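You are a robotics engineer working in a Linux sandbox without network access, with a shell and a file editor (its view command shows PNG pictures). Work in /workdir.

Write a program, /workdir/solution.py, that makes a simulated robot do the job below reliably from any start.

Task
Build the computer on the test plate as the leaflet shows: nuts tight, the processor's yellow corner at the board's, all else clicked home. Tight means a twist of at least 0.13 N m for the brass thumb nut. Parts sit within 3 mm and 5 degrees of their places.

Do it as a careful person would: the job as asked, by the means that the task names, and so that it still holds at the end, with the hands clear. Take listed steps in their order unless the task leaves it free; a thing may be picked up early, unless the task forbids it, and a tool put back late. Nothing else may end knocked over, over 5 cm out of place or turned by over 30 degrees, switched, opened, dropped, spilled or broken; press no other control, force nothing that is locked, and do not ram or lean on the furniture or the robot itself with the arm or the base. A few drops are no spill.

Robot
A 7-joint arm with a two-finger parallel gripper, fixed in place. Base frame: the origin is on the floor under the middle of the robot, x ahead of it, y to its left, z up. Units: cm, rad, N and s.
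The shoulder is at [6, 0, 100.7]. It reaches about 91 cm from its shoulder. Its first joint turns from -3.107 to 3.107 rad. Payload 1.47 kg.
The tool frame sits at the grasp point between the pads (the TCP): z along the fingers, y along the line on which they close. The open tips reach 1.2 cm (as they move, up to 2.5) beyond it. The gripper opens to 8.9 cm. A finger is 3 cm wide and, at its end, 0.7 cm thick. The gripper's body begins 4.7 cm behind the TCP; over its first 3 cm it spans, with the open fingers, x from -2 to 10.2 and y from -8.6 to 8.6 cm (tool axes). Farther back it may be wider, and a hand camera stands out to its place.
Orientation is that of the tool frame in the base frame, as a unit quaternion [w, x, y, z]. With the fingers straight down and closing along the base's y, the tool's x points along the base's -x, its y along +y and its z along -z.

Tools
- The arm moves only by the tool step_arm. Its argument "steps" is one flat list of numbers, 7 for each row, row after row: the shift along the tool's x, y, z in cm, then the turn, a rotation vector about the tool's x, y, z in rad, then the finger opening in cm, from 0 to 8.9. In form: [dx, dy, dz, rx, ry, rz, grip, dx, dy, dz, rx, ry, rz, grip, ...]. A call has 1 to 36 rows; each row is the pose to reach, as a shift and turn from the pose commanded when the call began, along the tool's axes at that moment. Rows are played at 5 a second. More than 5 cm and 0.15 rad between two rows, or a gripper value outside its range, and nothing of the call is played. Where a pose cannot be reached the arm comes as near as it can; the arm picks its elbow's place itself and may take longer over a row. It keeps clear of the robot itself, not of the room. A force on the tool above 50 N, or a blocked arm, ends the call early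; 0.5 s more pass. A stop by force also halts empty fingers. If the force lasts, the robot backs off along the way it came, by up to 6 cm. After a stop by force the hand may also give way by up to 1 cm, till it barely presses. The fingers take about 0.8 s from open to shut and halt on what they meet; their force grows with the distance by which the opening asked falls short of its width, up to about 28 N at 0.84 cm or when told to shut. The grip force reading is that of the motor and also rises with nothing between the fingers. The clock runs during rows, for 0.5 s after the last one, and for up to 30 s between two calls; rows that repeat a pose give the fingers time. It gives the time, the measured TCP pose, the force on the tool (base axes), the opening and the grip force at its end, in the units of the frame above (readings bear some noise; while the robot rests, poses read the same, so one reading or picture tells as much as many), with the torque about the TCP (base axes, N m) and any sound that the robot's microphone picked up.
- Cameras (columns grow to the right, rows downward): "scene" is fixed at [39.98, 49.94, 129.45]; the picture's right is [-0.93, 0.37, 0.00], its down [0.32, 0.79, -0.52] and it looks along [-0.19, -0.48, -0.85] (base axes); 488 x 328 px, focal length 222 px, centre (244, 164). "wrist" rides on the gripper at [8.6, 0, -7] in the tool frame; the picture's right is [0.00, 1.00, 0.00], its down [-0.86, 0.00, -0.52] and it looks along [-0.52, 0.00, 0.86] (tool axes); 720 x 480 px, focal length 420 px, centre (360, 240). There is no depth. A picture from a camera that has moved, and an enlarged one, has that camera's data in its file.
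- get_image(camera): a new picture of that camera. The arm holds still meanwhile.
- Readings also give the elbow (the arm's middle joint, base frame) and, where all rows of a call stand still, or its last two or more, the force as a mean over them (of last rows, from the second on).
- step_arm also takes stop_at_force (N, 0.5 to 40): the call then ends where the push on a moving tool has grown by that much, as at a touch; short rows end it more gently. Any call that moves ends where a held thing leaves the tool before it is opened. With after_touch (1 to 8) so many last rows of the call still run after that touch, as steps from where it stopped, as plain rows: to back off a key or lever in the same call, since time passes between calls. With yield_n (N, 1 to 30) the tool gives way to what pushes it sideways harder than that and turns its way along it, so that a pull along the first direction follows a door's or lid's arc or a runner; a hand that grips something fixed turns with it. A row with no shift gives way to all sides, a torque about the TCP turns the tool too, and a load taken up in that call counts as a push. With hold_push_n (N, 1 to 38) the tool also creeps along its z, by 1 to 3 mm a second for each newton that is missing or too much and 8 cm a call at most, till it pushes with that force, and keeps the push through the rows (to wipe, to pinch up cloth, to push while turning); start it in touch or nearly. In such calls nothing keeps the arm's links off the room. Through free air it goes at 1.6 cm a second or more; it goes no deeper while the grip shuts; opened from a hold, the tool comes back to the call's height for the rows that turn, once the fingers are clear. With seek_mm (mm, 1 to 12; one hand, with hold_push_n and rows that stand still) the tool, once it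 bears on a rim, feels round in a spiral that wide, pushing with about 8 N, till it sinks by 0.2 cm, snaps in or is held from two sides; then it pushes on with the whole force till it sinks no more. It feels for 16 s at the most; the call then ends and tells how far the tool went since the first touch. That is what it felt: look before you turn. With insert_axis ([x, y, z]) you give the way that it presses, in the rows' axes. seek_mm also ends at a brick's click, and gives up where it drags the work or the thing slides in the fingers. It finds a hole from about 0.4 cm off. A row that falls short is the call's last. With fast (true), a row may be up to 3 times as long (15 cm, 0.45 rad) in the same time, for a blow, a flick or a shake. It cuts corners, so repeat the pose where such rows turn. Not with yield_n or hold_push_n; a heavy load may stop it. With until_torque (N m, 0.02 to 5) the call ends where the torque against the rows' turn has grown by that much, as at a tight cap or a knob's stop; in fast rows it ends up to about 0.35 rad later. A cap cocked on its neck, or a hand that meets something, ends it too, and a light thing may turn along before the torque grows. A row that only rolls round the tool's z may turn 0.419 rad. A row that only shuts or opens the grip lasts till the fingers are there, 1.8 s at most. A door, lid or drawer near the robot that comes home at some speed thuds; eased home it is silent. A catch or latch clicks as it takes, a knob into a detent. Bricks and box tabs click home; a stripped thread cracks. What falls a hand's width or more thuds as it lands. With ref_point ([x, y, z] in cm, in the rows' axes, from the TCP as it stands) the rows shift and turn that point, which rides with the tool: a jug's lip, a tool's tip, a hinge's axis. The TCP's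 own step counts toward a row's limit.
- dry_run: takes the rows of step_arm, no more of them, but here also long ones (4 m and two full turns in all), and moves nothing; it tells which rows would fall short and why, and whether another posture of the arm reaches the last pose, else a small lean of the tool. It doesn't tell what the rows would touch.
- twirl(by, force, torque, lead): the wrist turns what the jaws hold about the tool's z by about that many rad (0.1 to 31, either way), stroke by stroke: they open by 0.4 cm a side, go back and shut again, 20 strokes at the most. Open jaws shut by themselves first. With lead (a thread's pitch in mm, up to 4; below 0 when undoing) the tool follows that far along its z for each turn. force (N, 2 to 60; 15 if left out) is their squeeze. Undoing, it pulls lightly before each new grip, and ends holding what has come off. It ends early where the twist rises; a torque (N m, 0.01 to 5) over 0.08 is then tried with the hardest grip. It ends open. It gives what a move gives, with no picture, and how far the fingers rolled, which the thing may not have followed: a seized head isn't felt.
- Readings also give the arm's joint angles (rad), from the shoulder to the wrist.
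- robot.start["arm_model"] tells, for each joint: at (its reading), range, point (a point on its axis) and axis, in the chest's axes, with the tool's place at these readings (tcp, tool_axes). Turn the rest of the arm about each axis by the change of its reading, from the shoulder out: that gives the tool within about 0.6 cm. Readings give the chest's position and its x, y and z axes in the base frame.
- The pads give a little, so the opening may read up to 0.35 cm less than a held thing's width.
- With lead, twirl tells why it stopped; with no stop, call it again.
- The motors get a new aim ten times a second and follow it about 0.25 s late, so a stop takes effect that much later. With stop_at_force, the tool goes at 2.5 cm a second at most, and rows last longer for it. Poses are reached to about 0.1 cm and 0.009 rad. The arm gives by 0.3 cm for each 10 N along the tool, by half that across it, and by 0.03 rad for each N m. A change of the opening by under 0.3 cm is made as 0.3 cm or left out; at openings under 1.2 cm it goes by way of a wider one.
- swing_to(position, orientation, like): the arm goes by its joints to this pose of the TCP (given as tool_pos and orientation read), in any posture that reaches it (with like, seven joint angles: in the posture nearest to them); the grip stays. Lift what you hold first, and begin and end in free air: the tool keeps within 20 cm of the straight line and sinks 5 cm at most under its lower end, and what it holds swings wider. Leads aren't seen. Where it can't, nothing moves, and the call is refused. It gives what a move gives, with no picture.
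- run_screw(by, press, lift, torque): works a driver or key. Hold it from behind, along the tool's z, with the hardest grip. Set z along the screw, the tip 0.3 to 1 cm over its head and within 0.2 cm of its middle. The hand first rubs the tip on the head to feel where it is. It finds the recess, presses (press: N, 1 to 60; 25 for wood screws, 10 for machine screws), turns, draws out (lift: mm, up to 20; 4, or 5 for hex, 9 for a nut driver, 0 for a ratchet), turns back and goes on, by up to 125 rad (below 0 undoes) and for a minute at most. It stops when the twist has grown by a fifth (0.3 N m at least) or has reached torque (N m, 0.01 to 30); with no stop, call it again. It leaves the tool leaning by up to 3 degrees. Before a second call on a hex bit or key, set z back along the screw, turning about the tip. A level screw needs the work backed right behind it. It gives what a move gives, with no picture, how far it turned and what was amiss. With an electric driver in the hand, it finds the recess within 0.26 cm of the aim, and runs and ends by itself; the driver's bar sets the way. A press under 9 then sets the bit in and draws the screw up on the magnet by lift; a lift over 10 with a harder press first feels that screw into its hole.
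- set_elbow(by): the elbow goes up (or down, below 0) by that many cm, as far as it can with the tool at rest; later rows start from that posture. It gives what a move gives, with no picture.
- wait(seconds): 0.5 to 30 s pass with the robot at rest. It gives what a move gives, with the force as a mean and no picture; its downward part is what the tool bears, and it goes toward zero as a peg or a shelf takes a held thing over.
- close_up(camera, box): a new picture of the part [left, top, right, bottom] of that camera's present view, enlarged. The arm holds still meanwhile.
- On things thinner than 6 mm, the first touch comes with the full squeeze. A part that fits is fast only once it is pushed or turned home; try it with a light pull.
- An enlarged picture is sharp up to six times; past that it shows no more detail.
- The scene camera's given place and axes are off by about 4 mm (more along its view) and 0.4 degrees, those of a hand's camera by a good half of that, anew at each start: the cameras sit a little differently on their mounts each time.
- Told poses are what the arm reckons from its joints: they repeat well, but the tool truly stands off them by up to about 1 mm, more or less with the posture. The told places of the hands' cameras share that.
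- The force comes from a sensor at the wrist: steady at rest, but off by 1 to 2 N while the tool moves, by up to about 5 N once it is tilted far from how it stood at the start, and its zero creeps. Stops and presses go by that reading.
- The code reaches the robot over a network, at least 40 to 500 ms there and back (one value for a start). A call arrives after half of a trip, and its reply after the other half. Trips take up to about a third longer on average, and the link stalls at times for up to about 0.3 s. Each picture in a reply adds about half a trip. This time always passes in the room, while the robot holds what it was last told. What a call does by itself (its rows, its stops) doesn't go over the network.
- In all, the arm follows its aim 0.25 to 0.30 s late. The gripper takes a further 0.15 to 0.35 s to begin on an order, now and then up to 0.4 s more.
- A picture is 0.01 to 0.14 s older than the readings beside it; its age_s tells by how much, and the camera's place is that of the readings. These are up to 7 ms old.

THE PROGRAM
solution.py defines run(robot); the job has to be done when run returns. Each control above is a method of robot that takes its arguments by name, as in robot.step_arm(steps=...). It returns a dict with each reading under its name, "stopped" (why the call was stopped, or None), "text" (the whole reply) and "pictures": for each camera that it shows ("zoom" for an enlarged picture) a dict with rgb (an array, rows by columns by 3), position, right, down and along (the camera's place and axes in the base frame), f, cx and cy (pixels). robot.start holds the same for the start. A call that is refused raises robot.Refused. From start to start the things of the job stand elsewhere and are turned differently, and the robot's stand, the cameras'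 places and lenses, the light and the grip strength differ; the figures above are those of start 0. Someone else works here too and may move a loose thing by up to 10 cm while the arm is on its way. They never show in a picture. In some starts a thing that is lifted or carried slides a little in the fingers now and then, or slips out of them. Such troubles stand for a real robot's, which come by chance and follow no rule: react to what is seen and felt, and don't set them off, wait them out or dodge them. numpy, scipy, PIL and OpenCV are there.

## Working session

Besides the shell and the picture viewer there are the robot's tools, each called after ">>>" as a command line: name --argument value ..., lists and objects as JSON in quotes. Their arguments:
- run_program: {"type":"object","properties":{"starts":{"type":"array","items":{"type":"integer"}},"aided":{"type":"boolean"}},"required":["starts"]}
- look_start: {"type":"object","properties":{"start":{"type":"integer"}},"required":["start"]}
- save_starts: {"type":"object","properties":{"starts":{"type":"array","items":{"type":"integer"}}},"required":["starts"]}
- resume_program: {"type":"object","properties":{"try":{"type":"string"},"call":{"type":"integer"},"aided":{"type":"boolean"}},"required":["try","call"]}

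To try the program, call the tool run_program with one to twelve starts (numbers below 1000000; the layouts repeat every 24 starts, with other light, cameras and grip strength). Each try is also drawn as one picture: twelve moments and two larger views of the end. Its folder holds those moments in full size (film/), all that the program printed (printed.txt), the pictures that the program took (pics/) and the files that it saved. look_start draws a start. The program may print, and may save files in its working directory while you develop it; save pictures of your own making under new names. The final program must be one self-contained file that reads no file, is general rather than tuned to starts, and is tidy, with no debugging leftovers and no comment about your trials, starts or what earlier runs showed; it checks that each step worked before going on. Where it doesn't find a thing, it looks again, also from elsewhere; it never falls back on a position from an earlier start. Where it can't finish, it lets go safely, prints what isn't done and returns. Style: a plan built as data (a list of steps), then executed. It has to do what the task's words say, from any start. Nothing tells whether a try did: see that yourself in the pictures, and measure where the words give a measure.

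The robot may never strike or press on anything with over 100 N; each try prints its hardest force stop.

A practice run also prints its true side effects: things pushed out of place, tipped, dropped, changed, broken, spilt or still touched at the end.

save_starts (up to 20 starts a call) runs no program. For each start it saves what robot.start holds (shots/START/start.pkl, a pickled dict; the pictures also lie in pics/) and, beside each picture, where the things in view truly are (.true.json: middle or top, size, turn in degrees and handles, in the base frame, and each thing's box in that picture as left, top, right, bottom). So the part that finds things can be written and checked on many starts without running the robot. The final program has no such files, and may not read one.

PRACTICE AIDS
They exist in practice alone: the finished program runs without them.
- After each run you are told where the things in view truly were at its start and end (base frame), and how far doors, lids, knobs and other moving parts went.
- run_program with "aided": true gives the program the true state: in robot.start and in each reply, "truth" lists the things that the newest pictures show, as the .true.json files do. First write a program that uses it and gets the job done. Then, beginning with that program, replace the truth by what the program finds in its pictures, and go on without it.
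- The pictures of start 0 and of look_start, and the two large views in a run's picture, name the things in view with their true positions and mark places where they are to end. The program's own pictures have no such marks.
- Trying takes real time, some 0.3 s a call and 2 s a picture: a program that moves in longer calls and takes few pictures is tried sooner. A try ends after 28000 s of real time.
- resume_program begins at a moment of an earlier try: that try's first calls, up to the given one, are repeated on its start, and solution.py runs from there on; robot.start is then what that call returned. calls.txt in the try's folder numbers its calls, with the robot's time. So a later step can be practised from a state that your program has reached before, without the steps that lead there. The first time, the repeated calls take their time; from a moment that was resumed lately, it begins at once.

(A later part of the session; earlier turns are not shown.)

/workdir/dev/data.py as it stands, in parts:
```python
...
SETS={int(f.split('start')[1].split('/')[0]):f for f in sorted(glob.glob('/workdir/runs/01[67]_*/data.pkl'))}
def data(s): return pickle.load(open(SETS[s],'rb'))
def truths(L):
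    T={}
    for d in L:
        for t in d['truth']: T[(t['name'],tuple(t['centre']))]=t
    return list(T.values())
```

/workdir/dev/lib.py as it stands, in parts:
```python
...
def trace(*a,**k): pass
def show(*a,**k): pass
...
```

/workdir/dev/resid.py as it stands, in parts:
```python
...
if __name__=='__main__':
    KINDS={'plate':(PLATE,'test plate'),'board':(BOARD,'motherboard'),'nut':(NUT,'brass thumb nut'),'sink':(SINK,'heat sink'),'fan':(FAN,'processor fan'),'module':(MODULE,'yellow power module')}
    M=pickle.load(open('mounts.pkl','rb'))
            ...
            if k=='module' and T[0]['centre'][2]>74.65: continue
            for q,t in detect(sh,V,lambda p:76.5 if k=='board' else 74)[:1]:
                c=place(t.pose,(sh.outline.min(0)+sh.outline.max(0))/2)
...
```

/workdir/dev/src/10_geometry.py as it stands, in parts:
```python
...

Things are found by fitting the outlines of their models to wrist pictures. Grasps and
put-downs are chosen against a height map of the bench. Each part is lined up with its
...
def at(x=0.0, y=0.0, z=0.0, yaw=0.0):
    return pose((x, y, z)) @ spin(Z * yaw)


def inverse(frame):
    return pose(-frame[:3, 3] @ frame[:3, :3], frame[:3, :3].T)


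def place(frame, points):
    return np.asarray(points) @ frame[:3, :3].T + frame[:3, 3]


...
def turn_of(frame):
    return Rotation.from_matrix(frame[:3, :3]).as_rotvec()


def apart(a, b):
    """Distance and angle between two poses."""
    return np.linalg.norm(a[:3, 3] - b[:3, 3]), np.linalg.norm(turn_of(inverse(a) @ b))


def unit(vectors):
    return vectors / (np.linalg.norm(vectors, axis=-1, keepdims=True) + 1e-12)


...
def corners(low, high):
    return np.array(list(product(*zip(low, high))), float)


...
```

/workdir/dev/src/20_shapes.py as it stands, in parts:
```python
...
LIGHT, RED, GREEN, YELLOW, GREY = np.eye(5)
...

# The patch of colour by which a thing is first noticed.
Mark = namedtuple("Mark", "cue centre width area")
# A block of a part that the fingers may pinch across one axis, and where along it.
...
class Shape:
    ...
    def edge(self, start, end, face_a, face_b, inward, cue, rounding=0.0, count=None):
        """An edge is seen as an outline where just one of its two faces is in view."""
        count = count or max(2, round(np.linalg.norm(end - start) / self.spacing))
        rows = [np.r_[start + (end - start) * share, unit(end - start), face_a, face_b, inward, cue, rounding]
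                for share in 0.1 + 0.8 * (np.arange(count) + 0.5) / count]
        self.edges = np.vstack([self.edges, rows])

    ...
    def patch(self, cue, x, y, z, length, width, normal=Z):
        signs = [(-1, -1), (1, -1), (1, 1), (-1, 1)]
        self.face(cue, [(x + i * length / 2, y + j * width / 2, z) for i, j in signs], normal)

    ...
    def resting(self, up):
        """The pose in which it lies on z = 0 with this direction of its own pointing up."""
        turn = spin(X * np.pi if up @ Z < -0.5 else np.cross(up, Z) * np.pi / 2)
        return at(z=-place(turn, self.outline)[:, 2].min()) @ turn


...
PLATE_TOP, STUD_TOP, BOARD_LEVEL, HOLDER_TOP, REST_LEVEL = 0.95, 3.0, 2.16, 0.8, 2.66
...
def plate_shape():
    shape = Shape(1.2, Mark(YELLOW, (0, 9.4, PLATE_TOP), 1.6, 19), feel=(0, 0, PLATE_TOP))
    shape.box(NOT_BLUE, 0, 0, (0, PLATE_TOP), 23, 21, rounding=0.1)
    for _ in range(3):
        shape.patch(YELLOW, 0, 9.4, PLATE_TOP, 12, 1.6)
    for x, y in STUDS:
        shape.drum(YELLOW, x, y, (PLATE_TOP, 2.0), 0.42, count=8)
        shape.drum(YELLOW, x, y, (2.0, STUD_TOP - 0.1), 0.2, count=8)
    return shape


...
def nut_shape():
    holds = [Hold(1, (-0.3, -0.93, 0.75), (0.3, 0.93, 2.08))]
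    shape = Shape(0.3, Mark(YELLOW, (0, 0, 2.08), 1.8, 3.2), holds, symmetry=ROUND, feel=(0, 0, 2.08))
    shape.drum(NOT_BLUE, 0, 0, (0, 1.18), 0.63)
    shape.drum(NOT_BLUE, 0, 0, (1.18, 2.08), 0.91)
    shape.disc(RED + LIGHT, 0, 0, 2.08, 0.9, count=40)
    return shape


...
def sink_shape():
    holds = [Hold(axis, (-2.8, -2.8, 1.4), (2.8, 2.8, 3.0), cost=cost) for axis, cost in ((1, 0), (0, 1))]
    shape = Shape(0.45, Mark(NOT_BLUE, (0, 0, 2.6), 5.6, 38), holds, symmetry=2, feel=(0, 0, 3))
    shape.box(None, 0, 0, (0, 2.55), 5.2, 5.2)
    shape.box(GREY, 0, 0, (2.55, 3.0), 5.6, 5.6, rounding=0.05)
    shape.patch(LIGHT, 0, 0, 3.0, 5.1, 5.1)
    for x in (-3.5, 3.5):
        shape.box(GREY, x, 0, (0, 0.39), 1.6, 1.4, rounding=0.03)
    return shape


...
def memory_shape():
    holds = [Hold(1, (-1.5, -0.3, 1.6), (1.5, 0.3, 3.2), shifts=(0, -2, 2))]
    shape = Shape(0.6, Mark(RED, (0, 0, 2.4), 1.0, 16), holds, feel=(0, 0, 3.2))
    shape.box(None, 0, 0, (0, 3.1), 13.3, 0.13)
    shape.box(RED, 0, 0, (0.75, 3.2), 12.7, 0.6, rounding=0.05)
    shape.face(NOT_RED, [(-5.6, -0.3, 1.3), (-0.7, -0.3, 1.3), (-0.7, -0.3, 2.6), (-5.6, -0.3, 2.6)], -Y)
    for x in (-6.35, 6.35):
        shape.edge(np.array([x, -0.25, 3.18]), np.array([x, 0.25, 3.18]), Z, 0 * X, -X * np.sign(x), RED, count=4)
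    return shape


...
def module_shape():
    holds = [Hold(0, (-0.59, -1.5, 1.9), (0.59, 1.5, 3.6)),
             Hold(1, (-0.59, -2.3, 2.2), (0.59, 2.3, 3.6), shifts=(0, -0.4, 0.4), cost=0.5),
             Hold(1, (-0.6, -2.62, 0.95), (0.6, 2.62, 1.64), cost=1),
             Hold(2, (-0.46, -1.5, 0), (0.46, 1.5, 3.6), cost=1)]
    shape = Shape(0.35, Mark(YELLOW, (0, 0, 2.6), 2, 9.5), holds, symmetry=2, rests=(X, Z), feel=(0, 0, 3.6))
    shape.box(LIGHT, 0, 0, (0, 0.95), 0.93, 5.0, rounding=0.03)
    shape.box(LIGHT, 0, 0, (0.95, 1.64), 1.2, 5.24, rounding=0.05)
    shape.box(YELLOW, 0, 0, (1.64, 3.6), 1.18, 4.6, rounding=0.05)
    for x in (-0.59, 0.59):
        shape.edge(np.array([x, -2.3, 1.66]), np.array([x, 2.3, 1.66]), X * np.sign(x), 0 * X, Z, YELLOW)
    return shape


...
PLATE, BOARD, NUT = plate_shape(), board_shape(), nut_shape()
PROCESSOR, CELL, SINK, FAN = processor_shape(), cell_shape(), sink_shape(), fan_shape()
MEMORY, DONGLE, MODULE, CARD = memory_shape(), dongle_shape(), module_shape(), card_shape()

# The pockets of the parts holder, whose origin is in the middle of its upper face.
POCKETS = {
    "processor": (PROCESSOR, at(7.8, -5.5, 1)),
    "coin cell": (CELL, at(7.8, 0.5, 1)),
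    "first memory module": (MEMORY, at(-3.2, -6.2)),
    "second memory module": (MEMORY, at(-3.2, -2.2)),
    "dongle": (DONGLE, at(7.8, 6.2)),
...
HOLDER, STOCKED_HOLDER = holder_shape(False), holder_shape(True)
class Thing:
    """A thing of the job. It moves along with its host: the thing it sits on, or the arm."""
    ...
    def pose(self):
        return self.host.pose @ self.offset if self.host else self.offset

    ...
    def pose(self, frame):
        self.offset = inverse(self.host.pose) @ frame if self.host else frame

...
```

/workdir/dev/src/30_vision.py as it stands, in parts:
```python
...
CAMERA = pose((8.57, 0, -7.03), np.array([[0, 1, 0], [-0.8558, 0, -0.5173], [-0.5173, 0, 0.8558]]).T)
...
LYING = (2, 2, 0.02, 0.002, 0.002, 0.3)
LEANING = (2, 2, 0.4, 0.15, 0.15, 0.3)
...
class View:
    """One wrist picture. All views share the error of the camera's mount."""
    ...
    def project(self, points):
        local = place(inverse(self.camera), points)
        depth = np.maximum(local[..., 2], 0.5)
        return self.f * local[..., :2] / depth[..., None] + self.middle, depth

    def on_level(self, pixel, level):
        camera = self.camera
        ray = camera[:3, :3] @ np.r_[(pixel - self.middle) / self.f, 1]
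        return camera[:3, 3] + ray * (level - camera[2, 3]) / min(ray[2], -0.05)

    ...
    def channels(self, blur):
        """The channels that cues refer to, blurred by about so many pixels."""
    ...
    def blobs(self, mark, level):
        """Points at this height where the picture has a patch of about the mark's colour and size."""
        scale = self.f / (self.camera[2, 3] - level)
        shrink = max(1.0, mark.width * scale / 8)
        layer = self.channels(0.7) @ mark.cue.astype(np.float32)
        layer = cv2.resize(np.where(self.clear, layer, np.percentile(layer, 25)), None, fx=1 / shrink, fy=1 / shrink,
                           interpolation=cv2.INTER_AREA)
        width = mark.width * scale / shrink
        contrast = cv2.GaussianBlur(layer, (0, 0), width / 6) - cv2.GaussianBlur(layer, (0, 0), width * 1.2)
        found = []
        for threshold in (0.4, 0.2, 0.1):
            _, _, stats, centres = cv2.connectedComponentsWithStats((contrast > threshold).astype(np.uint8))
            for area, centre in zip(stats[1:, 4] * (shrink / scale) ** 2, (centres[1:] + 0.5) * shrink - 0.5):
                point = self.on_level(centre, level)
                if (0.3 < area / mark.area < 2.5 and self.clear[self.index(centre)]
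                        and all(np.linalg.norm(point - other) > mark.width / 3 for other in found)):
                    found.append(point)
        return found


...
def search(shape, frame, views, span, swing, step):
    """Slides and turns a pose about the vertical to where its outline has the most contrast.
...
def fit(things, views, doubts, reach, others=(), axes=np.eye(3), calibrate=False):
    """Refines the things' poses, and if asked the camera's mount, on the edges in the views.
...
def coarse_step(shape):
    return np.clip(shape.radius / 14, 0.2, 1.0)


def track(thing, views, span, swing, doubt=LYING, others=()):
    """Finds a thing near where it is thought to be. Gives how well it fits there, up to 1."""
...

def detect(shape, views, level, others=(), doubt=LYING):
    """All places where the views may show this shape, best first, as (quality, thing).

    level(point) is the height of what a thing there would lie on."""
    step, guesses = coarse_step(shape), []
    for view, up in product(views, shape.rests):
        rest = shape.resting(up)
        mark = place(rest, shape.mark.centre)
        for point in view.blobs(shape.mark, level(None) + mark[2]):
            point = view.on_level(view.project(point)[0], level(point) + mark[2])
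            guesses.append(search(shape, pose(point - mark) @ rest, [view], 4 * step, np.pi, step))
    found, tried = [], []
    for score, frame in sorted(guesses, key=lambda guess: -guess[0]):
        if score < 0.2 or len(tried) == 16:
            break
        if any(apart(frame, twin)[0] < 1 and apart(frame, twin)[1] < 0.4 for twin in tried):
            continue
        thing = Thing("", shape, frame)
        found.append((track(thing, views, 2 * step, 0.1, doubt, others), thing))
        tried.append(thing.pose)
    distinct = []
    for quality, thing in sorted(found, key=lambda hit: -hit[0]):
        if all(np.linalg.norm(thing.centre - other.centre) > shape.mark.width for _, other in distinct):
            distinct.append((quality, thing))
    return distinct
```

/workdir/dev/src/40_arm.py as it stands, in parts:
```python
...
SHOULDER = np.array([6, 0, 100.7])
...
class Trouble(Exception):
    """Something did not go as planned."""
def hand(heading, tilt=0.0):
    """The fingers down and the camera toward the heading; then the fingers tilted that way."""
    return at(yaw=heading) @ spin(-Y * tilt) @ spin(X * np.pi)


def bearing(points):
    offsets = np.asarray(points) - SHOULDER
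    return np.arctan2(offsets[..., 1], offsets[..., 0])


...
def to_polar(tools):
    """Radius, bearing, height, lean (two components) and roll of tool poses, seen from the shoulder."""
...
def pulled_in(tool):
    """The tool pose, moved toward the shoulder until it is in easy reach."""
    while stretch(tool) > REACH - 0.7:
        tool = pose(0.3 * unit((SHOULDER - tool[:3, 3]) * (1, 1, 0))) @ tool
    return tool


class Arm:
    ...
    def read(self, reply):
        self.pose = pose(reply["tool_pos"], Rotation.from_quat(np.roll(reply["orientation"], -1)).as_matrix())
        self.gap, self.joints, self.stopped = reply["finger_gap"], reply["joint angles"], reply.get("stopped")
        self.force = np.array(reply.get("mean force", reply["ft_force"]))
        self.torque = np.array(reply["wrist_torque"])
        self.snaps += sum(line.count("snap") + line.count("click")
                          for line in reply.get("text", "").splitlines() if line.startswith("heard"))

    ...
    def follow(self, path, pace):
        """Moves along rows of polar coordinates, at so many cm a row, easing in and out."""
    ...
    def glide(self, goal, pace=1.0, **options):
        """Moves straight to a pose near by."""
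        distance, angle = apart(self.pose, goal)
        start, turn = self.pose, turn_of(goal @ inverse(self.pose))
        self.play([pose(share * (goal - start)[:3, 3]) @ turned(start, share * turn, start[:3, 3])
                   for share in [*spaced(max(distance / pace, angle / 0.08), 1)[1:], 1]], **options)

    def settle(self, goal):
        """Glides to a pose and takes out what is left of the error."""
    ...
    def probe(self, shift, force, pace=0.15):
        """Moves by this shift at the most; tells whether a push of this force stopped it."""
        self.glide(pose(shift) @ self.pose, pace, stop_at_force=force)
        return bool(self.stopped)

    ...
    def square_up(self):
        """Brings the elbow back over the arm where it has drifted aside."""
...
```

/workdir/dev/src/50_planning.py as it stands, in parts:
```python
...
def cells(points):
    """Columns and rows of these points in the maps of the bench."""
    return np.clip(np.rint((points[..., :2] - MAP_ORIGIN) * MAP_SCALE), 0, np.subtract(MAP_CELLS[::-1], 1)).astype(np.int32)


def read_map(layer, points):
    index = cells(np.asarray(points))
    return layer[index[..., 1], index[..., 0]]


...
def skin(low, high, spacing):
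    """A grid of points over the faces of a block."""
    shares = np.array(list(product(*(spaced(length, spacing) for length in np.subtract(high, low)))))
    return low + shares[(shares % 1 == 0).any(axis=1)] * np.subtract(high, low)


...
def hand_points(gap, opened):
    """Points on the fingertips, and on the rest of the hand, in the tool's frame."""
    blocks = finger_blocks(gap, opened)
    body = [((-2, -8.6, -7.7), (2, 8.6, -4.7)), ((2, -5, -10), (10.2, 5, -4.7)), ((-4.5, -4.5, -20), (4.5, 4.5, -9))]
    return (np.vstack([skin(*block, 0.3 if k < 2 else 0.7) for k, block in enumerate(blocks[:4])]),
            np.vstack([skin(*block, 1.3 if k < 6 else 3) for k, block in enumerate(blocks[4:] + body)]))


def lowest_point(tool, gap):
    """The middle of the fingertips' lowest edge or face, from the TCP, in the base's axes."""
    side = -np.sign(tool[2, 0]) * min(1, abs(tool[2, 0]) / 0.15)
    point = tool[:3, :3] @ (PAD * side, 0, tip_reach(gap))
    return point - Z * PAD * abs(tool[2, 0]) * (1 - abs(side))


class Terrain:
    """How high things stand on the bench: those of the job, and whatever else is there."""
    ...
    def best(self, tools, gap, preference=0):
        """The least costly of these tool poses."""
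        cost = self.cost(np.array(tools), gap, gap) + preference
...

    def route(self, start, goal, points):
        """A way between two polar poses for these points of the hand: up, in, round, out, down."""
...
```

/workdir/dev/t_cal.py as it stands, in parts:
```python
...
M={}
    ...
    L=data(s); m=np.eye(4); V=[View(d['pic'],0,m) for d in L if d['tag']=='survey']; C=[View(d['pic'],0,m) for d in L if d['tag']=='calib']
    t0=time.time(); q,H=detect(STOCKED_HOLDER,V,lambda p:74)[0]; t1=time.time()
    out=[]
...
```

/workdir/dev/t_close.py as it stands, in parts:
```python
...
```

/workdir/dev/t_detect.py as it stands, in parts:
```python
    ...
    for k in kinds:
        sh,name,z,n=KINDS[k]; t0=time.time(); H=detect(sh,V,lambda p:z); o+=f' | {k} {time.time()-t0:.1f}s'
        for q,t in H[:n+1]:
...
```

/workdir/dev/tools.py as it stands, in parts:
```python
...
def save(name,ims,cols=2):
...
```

```bash
cd /workdir/dev; python3 - <<'EOF'
p='src/20_shapes.py'; s=open(p).read()
s=s.replace('''# The patch of colour by which a thing is first noticed.
Mark = namedtuple("Mark", "cue centre width area")''','''# The patch of colour by which a thing is first noticed, and how strong that colour is at least.
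Mark = namedtuple("Mark", "cue centre width area least", defaults=[-np.inf])''')
s=s.replace("PLATE_TOP), 1.6, 19)","PLATE_TOP), 1.6, 19, 0.45)").replace("(0, 0, 2.08), 1.8, 3.2)","(0, 0, 2.08), 1.8, 3.2, 0.25)")
s=s.replace("(0, 0, 2.6), 2, 9.5)","(0, 0, 2.6), 2, 9.5, 0.45)").replace("2.4), 1.0, 16)","2.4), 1.0, 16, 0.2)")
s=s.replace("(0, 0.95), 0.93","(0, 0.92), 0.93").replace("(0.95, 1.64), 1.2","(0.92, 1.59), 1.2").replace("(1.64, 3.6), 1.18","(1.59, 3.6), 1.18").replace("2.3, 1.66]","2.3, 1.6]")
s=s.replace("(-0.6, -2.62, 0.95), (0.6, 2.62, 1.64)","(-0.6, -2.62, 0.92), (0.6, 2.62, 1.59)")
s=s.replace("""    shape.patch(LIGHT, 0, 0, 3.0, 5.1, 5.1)
""","""    for y in (-2.55, 2.55):
        shape.edge(np.array([-2.5, y, 3]), np.array([2.5, y, 3]), Z, 0 * Z, -Y * np.sign(y), LIGHT)
""")
open(p,'w').write(s)
p='src/30_vision.py'; s=open(p).read()
s=s.replace("""            _, _, stats, centres = cv2.connectedComponentsWithStats((contrast > threshold).astype(np.uint8))
""","""            patches = (contrast > threshold) & (layer > mark.least)
            _, _, stats, centres = cv2.connectedComponentsWithStats(patches.astype(np.uint8))
""")
a=s.index('def detect(')
s=s[:a]+'''def detect(shape, views, levels, others=(), doubt=LYING):
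    """All places where the views may show this shape, best first, as (quality, thing).

    levels(point) are the heights of what a thing there might lie on; levels() is a typical one."""
    step, guesses = coarse_step(shape), []
    for view, up in product(views, shape.rests):
        rest = shape.resting(up)
        mark = place(rest, shape.mark.centre)
        for blob in view.blobs(shape.mark, levels()[0] + mark[2]):
            for level in levels(blob):
                point = view.on_level(view.project(blob)[0], level + mark[2])
                guesses.append(search(shape, pose(point - mark) @ rest, [view], 4 * step, np.pi, step))
    found, tried = [], []
    for score, frame in sorted(guesses, key=lambda guess: -guess[0]):
        if score < 0.2 or len(tried) == 16:
            break
        if any(apart(frame, twin)[0] < 0.6 and apart(frame, twin)[1] < 0.4 for twin in tried):
            continue
        thing = Thing("", shape, frame)
        found.append((track(thing, views, 2 * step, 0.1, doubt, others), thing))
        tried.append(thing.pose)
    distinct = []
    for quality, thing in sorted(found, key=lambda hit: -hit[0]):
        if all(np.linalg.norm(thing.centre - other.centre) > shape.mark.width for _, other in distinct):
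            distinct.append((quality, thing))
    return distinct
'''
open(p,'w').write(s)
EOF
sed -i 's/lambda p:74)/lambda p=0:[74])/' t_cal.py; sed -i "s/lambda p:76.5 if k=='board' else 74/lambda p=0:[76.5 if k=='board' else 74]/" t_close.py resid.py; sed -i 's/lambda p:z)/lambda p=0:[z])/' t_detect.py
cat > src/60_bench.py <<'EOF'

# ------------------------------------------------------------------ the bench

# Camera stations for a look over the whole bench: bearing in degrees, height, tilt of the hand.
SURVEY = ([(turn, 129, 0.71) for turn in (58, 34, 10, -14, -38)] + [(turn, 117, 0.35) for turn in (-30, -7, 16, 39)])
LOOSE_PARTS = {**{f"{which} nut": NUT for which in ("first", "second", "third", "fourth")},
               "heat sink": SINK, "fan": FAN, "power module": MODULE}
SEEN = 0.42  # the least quality of fit at which a thing counts as seen


class Bench:
    """What is known of the things on the bench, and the moves and looks that rest on it."""

    def __init__(self, arm):
        self.arm, self.things, self.mount = arm, {}, np.eye(4)
        self.level = 74.0  # a bench's usual height, until it has been touched
        self.clutter = np.zeros(MAP_CELLS, np.float32)  # the height of what is not part of the job
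        self.ground = np.ones(MAP_CELLS, bool)          # where a small part could lie

    def terrain(self, left_out=None):
        standing = [thing for thing in self.things.values() if thing is not left_out and thing.host is not self.arm]
        return Terrain(standing, self.level, self.clutter)

    def held(self):
        return [thing for thing in self.things.values() if thing.host is self.arm]

    def travel(self, tool, grip=None):
        """Moves the hand, with what it holds, through free air."""
        arm = self.arm
        tips, body = hand_points(round(arm.gap, 1), round(max(arm.gap, grip or 0), 1))
        load = [place(thing.offset, skin(solid.min(axis=0), solid.max(axis=0), 1.5))
                for thing in self.held() for solid in thing.shape.solids[:4]]
        path = self.terrain().route(arm.polar, to_polar(tool), np.vstack([tips[::7], body[::2], *load]))
        arm.grip = arm.grip if grip is None else grip
        arm.follow(path, pace=2 if load else 3.5)
        if np.linalg.norm(arm.pose[:3, 3] - tool[:3, 3]) > 1:
            raise Trouble("the arm did not get to where it was sent")

    def view(self):
        return View(self.arm.robot.get_image(camera="wrist")["pictures"]["wrist"], self.arm.gap, self.mount)

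    def look_at(self, point, distance=22, roll=0.0):
        """Takes a picture of a point from above, where the shut fingers do not hide it."""
        tools, preference = [], []
        for tilt, extra in product((0.15, 0.35, 0.55, 0.75, 0.9), np.arange(-6, 7) * 0.4):
            frame = hand(bearing(point) + roll + extra, tilt)
            tools.append(pose(point - place(frame @ CAMERA, distance * unit(Z - 0.15 * Y))) @ frame)
            preference.append(3 * extra ** 2 + 25 * (tilt - 0.55) ** 2)
        self.travel(self.terrain().best(tools, 0, preference), grip=0)
        self.arm.square_up()
        self.arm.rest(1)
        return self.view()

    def survey(self):
        views = []
        for turn, height, tilt in SURVEY:
            frame = hand(np.radians(turn), tilt)
            station = SHOULDER * (1, 1, 0) + place(at(yaw=np.radians(turn)), (42, 0, height))
            self.travel(pose(station - place(frame, CAMERA[:3, 3])) @ frame, grip=0)
            self.arm.square_up()
            self.arm.rest(1)
            views.append(self.view())
        return views

    def come_over(self, point, height, frames=None):
        """Brings the tips of the shut fingers to this height over a point."""
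        frames = frames or [hand(heading, tilt) for heading in np.arange(16) * np.pi / 8 for tilt in TILTS[:11]]
        tools = [pose(point + 0.3 * Z - lowest_point(frame, 0)) @ frame for frame in frames]
        tool = pose((height - 0.3) * Z) @ (self.terrain().best(tools, 0) if len(tools) > 1 else tools[0])
        self.travel(pulled_in(pose(1.5 * Z) @ tool), grip=0)
        self.arm.settle(tool)

    def feel(self, point, doubt, frames=None):
        """Touches a point from above; gives by how much it lies higher than was thought."""
        self.come_over(point, doubt, frames)
        if not self.arm.probe(-2 * doubt * Z, 2.5, pace=0.12):
            raise Trouble("the fingers touched nothing")
        self.arm.rest()
        error = self.arm.pose[2, 3] + lowest_point(self.arm.pose, 0)[2] - point[2]
        self.arm.glide(pose(Z) @ self.arm.pose)
        trace('feel', error)
        return error

    def explore(self):
        """Finds everything, the bench's height, and how the camera truly sits on the hand."""
        views = self.survey()
        for name, shape in (("parts holder", STOCKED_HOLDER), ("test plate", PLATE), ("motherboard", BOARD)):
            views += self.pick_out({name: shape}, views)
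        holder, plate, board = self.things.values()
        for name, (shape, pocket) in POCKETS.items():
            self.things[name] = Thing(name, shape, holder.pose @ pocket, holder)
        self.map_clutter(views)
        rise = self.feel(place(plate.pose, PLATE.feel), 2) + plate.pose[2, 3] - self.level
        self.level += rise
        for thing, height in ((holder, HOLDER_TOP), (plate, 0), (board, REST_LEVEL)):
            thing.pose = pose(Z * (self.level + height - thing.pose[2, 3])) @ thing.pose
        near = [self.look_at(place(holder.pose, (5, -3, 0)), distance, roll)
                for distance, roll in ((24, -2.4), (30, -1.4), (20, 0), (30, 1.4), (24, 2.4))]
        for reach in (0.6, 0.3):
            fit([holder], near, [LYING], reach, calibrate=True)
        trace('mount', self.mount[:3, 3], turn_of(self.mount) * 1000, 'level', self.level)
        fit([plate, board], views, [LYING, LYING], 0.5)
        holder.shape = HOLDER
        self.pick_out(LOOSE_PARTS, views + near)
        self.map_clutter(views)
        show('survey', views[1], list(self.things.values()))
        show('near', views[6], [])

    def map_clutter(self, views):
        """Whatever hides the bench's own colour, and is no thing of the job, stands in the way."""
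        plate, size = self.things["test plate"], MAP_CELLS[::-1]
        around = place(plate.pose, [(x, y, 0) for x in range(-13, 14) for y in (-12, 12)])
        samples = [(view.channels(1.4)[index], view.clear[index] > 0)
                   for view in views for index in [view.index(view.project(around)[0])]]
        colour = np.median(np.vstack([values[clear] for values, clear in samples]), axis=0)
        square = np.array([(x, y, self.level) for x in (30, 70) for y in (-20, 20)])
        bare, shown, pale, open_to_view = np.zeros((4, *MAP_CELLS), bool)
        for view in views:
            free, layer = view.clear.copy(), view.channels(1.4)
            for thing in self.things.values():
                for solid in thing.shape.solids:
                    outline = cv2.convexHull(view.project(place(thing.pose, solid))[0].astype(np.int32))
                    cv2.fillConvexPoly(free, outline, 0)
            free = cv2.erode(free, np.ones((9, 9), np.uint8))
            alike = np.linalg.norm((layer - colour)[..., 1:4], axis=2) < 0.45 * np.linalg.norm(colour[1:4])
            warp = cv2.getPerspectiveTransform(np.float32(view.project(square)[0]), np.float32(cells(square)))
            for total, mask in ((bare, free * alike), (shown, view.clear), (open_to_view, free),
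                                (pale, free * (layer[..., 0] > colour[0] + 0.08))):
                total |= cv2.warpPerspective(mask, warp, size, flags=cv2.INTER_NEAREST) > 0
        other = cv2.morphologyEx(np.uint8(open_to_view & ~bare), cv2.MORPH_OPEN, np.ones((8, 8), np.uint8))
        large = cv2.morphologyEx(other | ~shown, cv2.MORPH_OPEN, np.ones((75, 75), np.uint8))
        tall = large & (cv2.blur(np.float32(pale), (80, 80)) > 0.4 * cv2.blur(np.float32(shown), (80, 80)) + 0.01)
        self.ground = large == 0
        self.clutter = np.maximum(np.float32(3.5) * other, 4 / MAP_SCALE * cv2.distanceTransform(tall, cv2.DIST_L2, 3))
        board = self.things["motherboard"]
        cv2.fillConvexPoly(self.clutter, cv2.convexHull(cells(place(board.pose, corners((-6, -6, 0), (6, 6, 0))))), 2.5)

    def supports(self, point=None):
        """The heights of what a small part might lie on at this point."""
        if point is None:
            return [self.level]
        heights = [self.level] if read_map(self.ground, point) else []
        for name in ("parts holder", "test plate", "motherboard"):
            slab = self.things[name].shape.solids[0]
            inside = (slab.max(axis=0) - abs(place(inverse(self.things[name].pose), point)))[:2].min()
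            if inside > -2:
                heights = heights[:inside < 3] + [place(self.things[name].pose, slab)[:, 2].max()]
        return heights

    def pick_out(self, wanted, views):
        """Finds the wanted things in the views, or in further ones, which it gives."""
        further = []
        for name, shape in wanted.items():
            self.things.pop(name, None)
        for shape in dict.fromkeys(wanted.values()):
            names = [name for name in wanted if wanted[name] is shape]
            for attempt in range(3):
                for quality, thing in self.candidates(shape, views + further)[:len(names) + 2]:
                    if names and quality < SEEN + 0.2:
                        further.append(self.look_at(thing.centre, 22 + shape.radius, 0.5 * attempt))
                        quality = self.refit(thing, further[-1:], 1)
                    trace('candidate', names[:1], quality, thing.pose)
                    if names and quality > SEEN + 0.08:
                        thing.name = names.pop(0)
                        self.things[thing.name] = thing
                if not names:
                    break
                further += self.survey()
            else:
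                raise Trouble(f"the {names[0]} was not found")
        return further

    def candidates(self, shape, views):
        """Where the views may show this shape, apart from the things already known."""
        known = list(self.things.values())
        levels = {PLATE: [0], STOCKED_HOLDER: [0], BOARD: [REST_LEVEL - 0.16]}.get(shape)
        hits = detect(shape, views, self.supports if levels is None else lambda *_: np.add(self.level, levels),
                      known, self.doubt(shape))
        return [(quality, thing) for quality, thing in hits if quality > SEEN - 0.1
                and all(other.shape is not shape or apart(other.pose, thing.pose)[0] > 1.5 for other in known)]

    @staticmethod
    def doubt(shape):
        return LEANING if shape is MODULE else LYING

    def refit(self, thing, views, span, doubt=None):
        others = [other for other in self.things.values() if other is not thing]
        quality = track(thing, views, span, span / max(thing.shape.radius, 4), doubt or self.doubt(thing.shape), others)
        trace('refit', thing.name, quality)
        show('refit', views[-1], [thing], others)
        return quality

    def find(self, name):
        """Looks at a thing where it was last seen, and searches for it if it is not there."""
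        thing = self.things[name]
        before, middle = thing.pose, place(thing.pose, thing.shape.outline.mean(axis=0))
        rolls = (-0.9, 0.9, 0) if thing.shape is MODULE else (0,)
        views = [self.look_at(middle, 18 + thing.shape.radius, roll) for roll in rolls]
        if self.refit(thing, views, 1.2) > SEEN:
            return thing
        thing.pose = before
        trace('LOST', name)
        self.pick_out({name: thing.shape}, [self.look_at(middle, 36, roll) for roll in (-0.8, 0.8)])
        return self.things[name]

    def free_spots(self, near):
        """Two places in easy reach with bare bench around them."""
        terrain = self.terrain()
        free = self.ground & (self.clutter == 0) & (terrain.fat < self.level + 0.05)
        room = cv2.distanceTransform(np.uint8(free), cv2.DIST_L2, 3) / MAP_SCALE
        points = np.array([(x, y, self.level) for x in range(20, 80, 2) for y in range(-60, 60, 2)])
        merit = (np.minimum(read_map(room, points), 7) - 0.12 * abs(np.linalg.norm(points[:, :2], axis=1) - 52)
                 - 0.03 * np.linalg.norm(points - near, axis=1) - 100 * (read_map(room, points) < 3.6))
        first = points[merit.argmax()]
        merit[np.linalg.norm(points - first, axis=1) < 10] -= 100
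        return [spot for spot in (first, points[merit.argmax()]) if read_map(room, spot) >= 3.6]
EOF
cat > t_bench.py <<'EOF'
from lib import *
M=pickle.load(open('mounts.pkl','rb')); ims=[]
for s in [int(a) for a in sys.argv[1:]] or SETS:
    L=data(s); V=[View(d['pic'],0,M[s]) for d in L if d['tag']=='survey']; C=[View(d['pic'],0,M[s]) for d in L if d['tag']=='calib']; T=truths(L)
    B=Bench(object()); o=f'{s}'
    def get(name,shape,views,tn,n=1):
        global o
        t0=time.time(); H=B.candidates(shape,views); o+=f' | {name} {time.time()-t0:.0f}s'
        for k,(q,t) in enumerate(H[:n+1]):
            c=place(t.pose,(shape.outline.min(0)+shape.outline.max(0))/2)
            if k>=n-1: o+=f" {q:.2f}"+(f"/{min([np.linalg.norm((np.array(x['centre'])-c)) for x in T if x['name']==tn]):.1f}" if tn else '')
            if k<n: t.name=name+(str(k) if n>1 else ''); B.things[t.name]=t
    get('parts holder',STOCKED_HOLDER,V,None); get('test plate',PLATE,V,'test plate'); get('motherboard',BOARD,V,'motherboard')
    h=B.things['parts holder']; h.shape=HOLDER
    for name,(shape,pocket) in POCKETS.items(): B.things[name]=Thing(name,shape,h.pose@pocket,h)
    t0=time.time(); B.map_clutter(V); o+=f' map {time.time()-t0:.1f}s'
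    get('nut',NUT,V+C,'brass thumb nut',4); get('sink',SINK,V+C,'heat sink'); get('fan',FAN,V+C,'processor fan'); get('module',MODULE,V+C,'yellow power module')
    B.map_clutter(V); print(o,flush=True)
    te=B.terrain(); im=np.dstack([np.clip(B.clutter*12+(B.clutter>0)*60,0,255),np.clip((te.fine-74)*40+(te.fine>74.1)*60,0,255),B.ground*90]).astype(np.uint8)
    for p in B.free_spots(B.things['module'].centre): cv2.circle(im,tuple(int(x) for x in cells(p)),15,(255,255,255),-1)
    ims.append(cv2.resize(im.transpose(1,0,2)[::-1,::-1],None,fx=.24,fy=.24,interpolation=cv2.INTER_AREA))
save('a',ims[:9],3)
EOF
python3 t_bench.py 58 48 49 50 54 55 65 69 71
```

```text
Traceback (most recent call last):
  File "/workdir/dev/t_bench.py", line 17, in <module>
    get('nut',NUT,V+C,'brass thumb nut',4); get('sink',SINK,V+C,'heat sink'); get('fan',FAN,V+C,'processor fan'); get('module',MODULE,V+C,'yellow power module')
    ~~~^^^^^^^^^^^^^^^^^^^^^^^^^^^^^^^^^^^
  File "/workdir/dev/t_bench.py", line 8, in get
    t0=time.time(); H=B.candidates(shape,views); o+=f' | {name} {time.time()-t0:.0f}s'
                      ~~~~~~~~~~~~^^^^^^^^^^^^^
  File "/workdir/dev/src/60_bench.py", line 177, in candidates
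    hits = detect(shape, views, self.supports if levels is None else lambda *_: np.add(self.level, levels),
  File "/workdir/dev/src/30_vision.py", line 258, in detect
    for level in levels(blob):
                 ~~~~~~^^^^^^
  File "/workdir/dev/src/60_bench.py", line 147, in supports
    heights = heights[:inside < 3] + [place(self.things[name].pose, slab)[:, 2].max()]
              ~~~~~~~^^^^^^^^^^^^^
TypeError: slice indices must be integers or None or have an __index__ method
```

View /workdir/view/a.png

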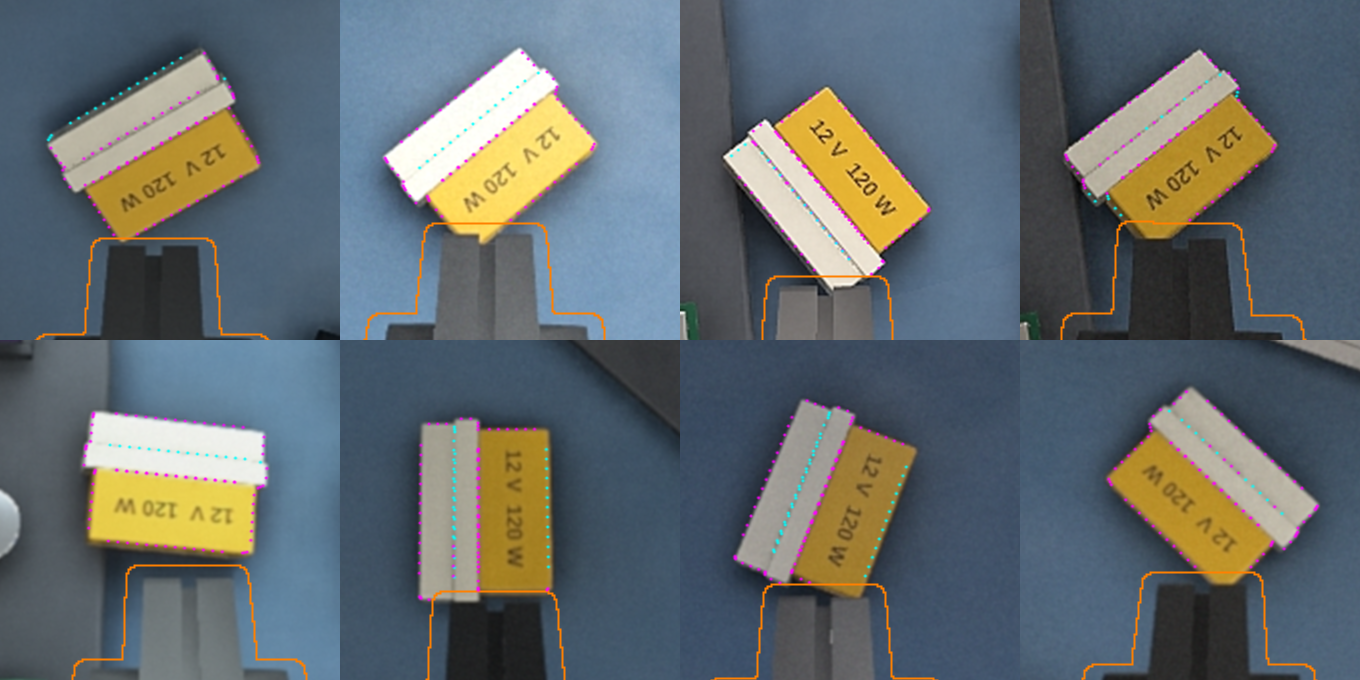

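```bash
cd /workdir/dev; sed -i 's/heights = heights\[:inside < 3\] + \[/heights = (heights if inside < 3 else []) + [/' src/60_bench.py; python3 t_bench.py 58 48 49 50 54 55 65 69 71
```

```text
58 | parts holder 3s 0.75 | test plate 5s 0.88/0.1 | motherboard 1s 0.89/0.1 map 0.2s | nut 1s 0.88/0.1 0.35/31.3 | sink 4s 0.35/63.5 | fan 3s 0.38/72.0 0.38/67.7 | module 8s 0.68/0.1 0.54/32.2
48 | parts holder 3s 0.67 | test plate 5s 0.84/0.1 | motherboard 1s 0.87/0.1 map 0.2s | nut 1s 0.84/0.1 0.35/17.7 | sink 5s 0.56/0.0 0.33/73.0 | fan 4s 0.91/0.1 0.38/66.0 | module 10s 0.67/0.1 0.49/39.4
49 | parts holder 3s 0.76 | test plate 5s 0.86/0.2 | motherboard 1s 0.86/0.2 map 0.2s | nut 1s 0.88/0.2 0.39/22.9 | sink 5s 0.56/0.2 | fan 4s 0.82/0.1 0.41/63.3 | module 11s 0.67/0.1 0.40/29.6
50 | parts holder 3s 0.68 | test plate 4s 0.88/0.1 | motherboard 1s 0.89/0.1 map 0.2s | nut 1s 0.87/0.1 0.39/25.6 | sink 5s 0.54/0.0 0.41/59.0 | fan 5s 0.85/0.1 0.45/62.4 | module 10s 0.63/0.1 0.50/39.4
54 | parts holder 3s 0.75 | test plate 4s 0.85/0.3 | motherboard 1s 0.86/0.3 map 0.2s | nut 1s 0.77/0.2 0.37/49.1 | sink 5s 0.54/0.1 | fan 4s 0.39/73.6 0.39/63.1 | module 8s 0.73/0.3 0.46/37.7
55 | parts holder 3s 0.71 | test plate 5s 0.87/0.1 | motherboard 1s 0.88/0.0 map 0.2s | nut 1s 0.91/0.1 0.42/23.1 | sink 5s 0.56/0.0 | fan 4s 0.87/0.1 0.46/73.9 | module 9s 0.72/0.1 0.54/9.3
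65 | parts holder 2s 0.72 | test plate 1s 0.87/0.2 | motherboard 1s 0.85/0.1 map 0.2s | nut 1s 0.89/0.1 0.36/23.0 | sink 5s 0.36/46.9 | fan 4s 0.85/0.1 0.37/56.4 | module 6s 0.72/0.1 0.48/32.3
69 | parts holder 4s 0.76 | test plate 4s 0.86/0.1 | motherboard 1s 0.88/0.2 map 0.2s | nut 1s 0.91/0.1 0.42/32.1 | sink 5s 0.60/0.1 0.37/50.1 | fan 4s 0.87/0.1 0.40/70.3 | module 8s 0.72/0.2 0.48/28.7
71 | parts holder 3s 0.75 | test plate 2s 0.87/0.2 | motherboard 0s 0.87/0.2 map 0.2s | nut 1s 0.89/0.2 0.39/33.3 | sink 5s 0.51/0.1 | fan 4s 0.83/0.2 0.43/63.8 | module 7s 0.69/0.1 0.54/30.1
```

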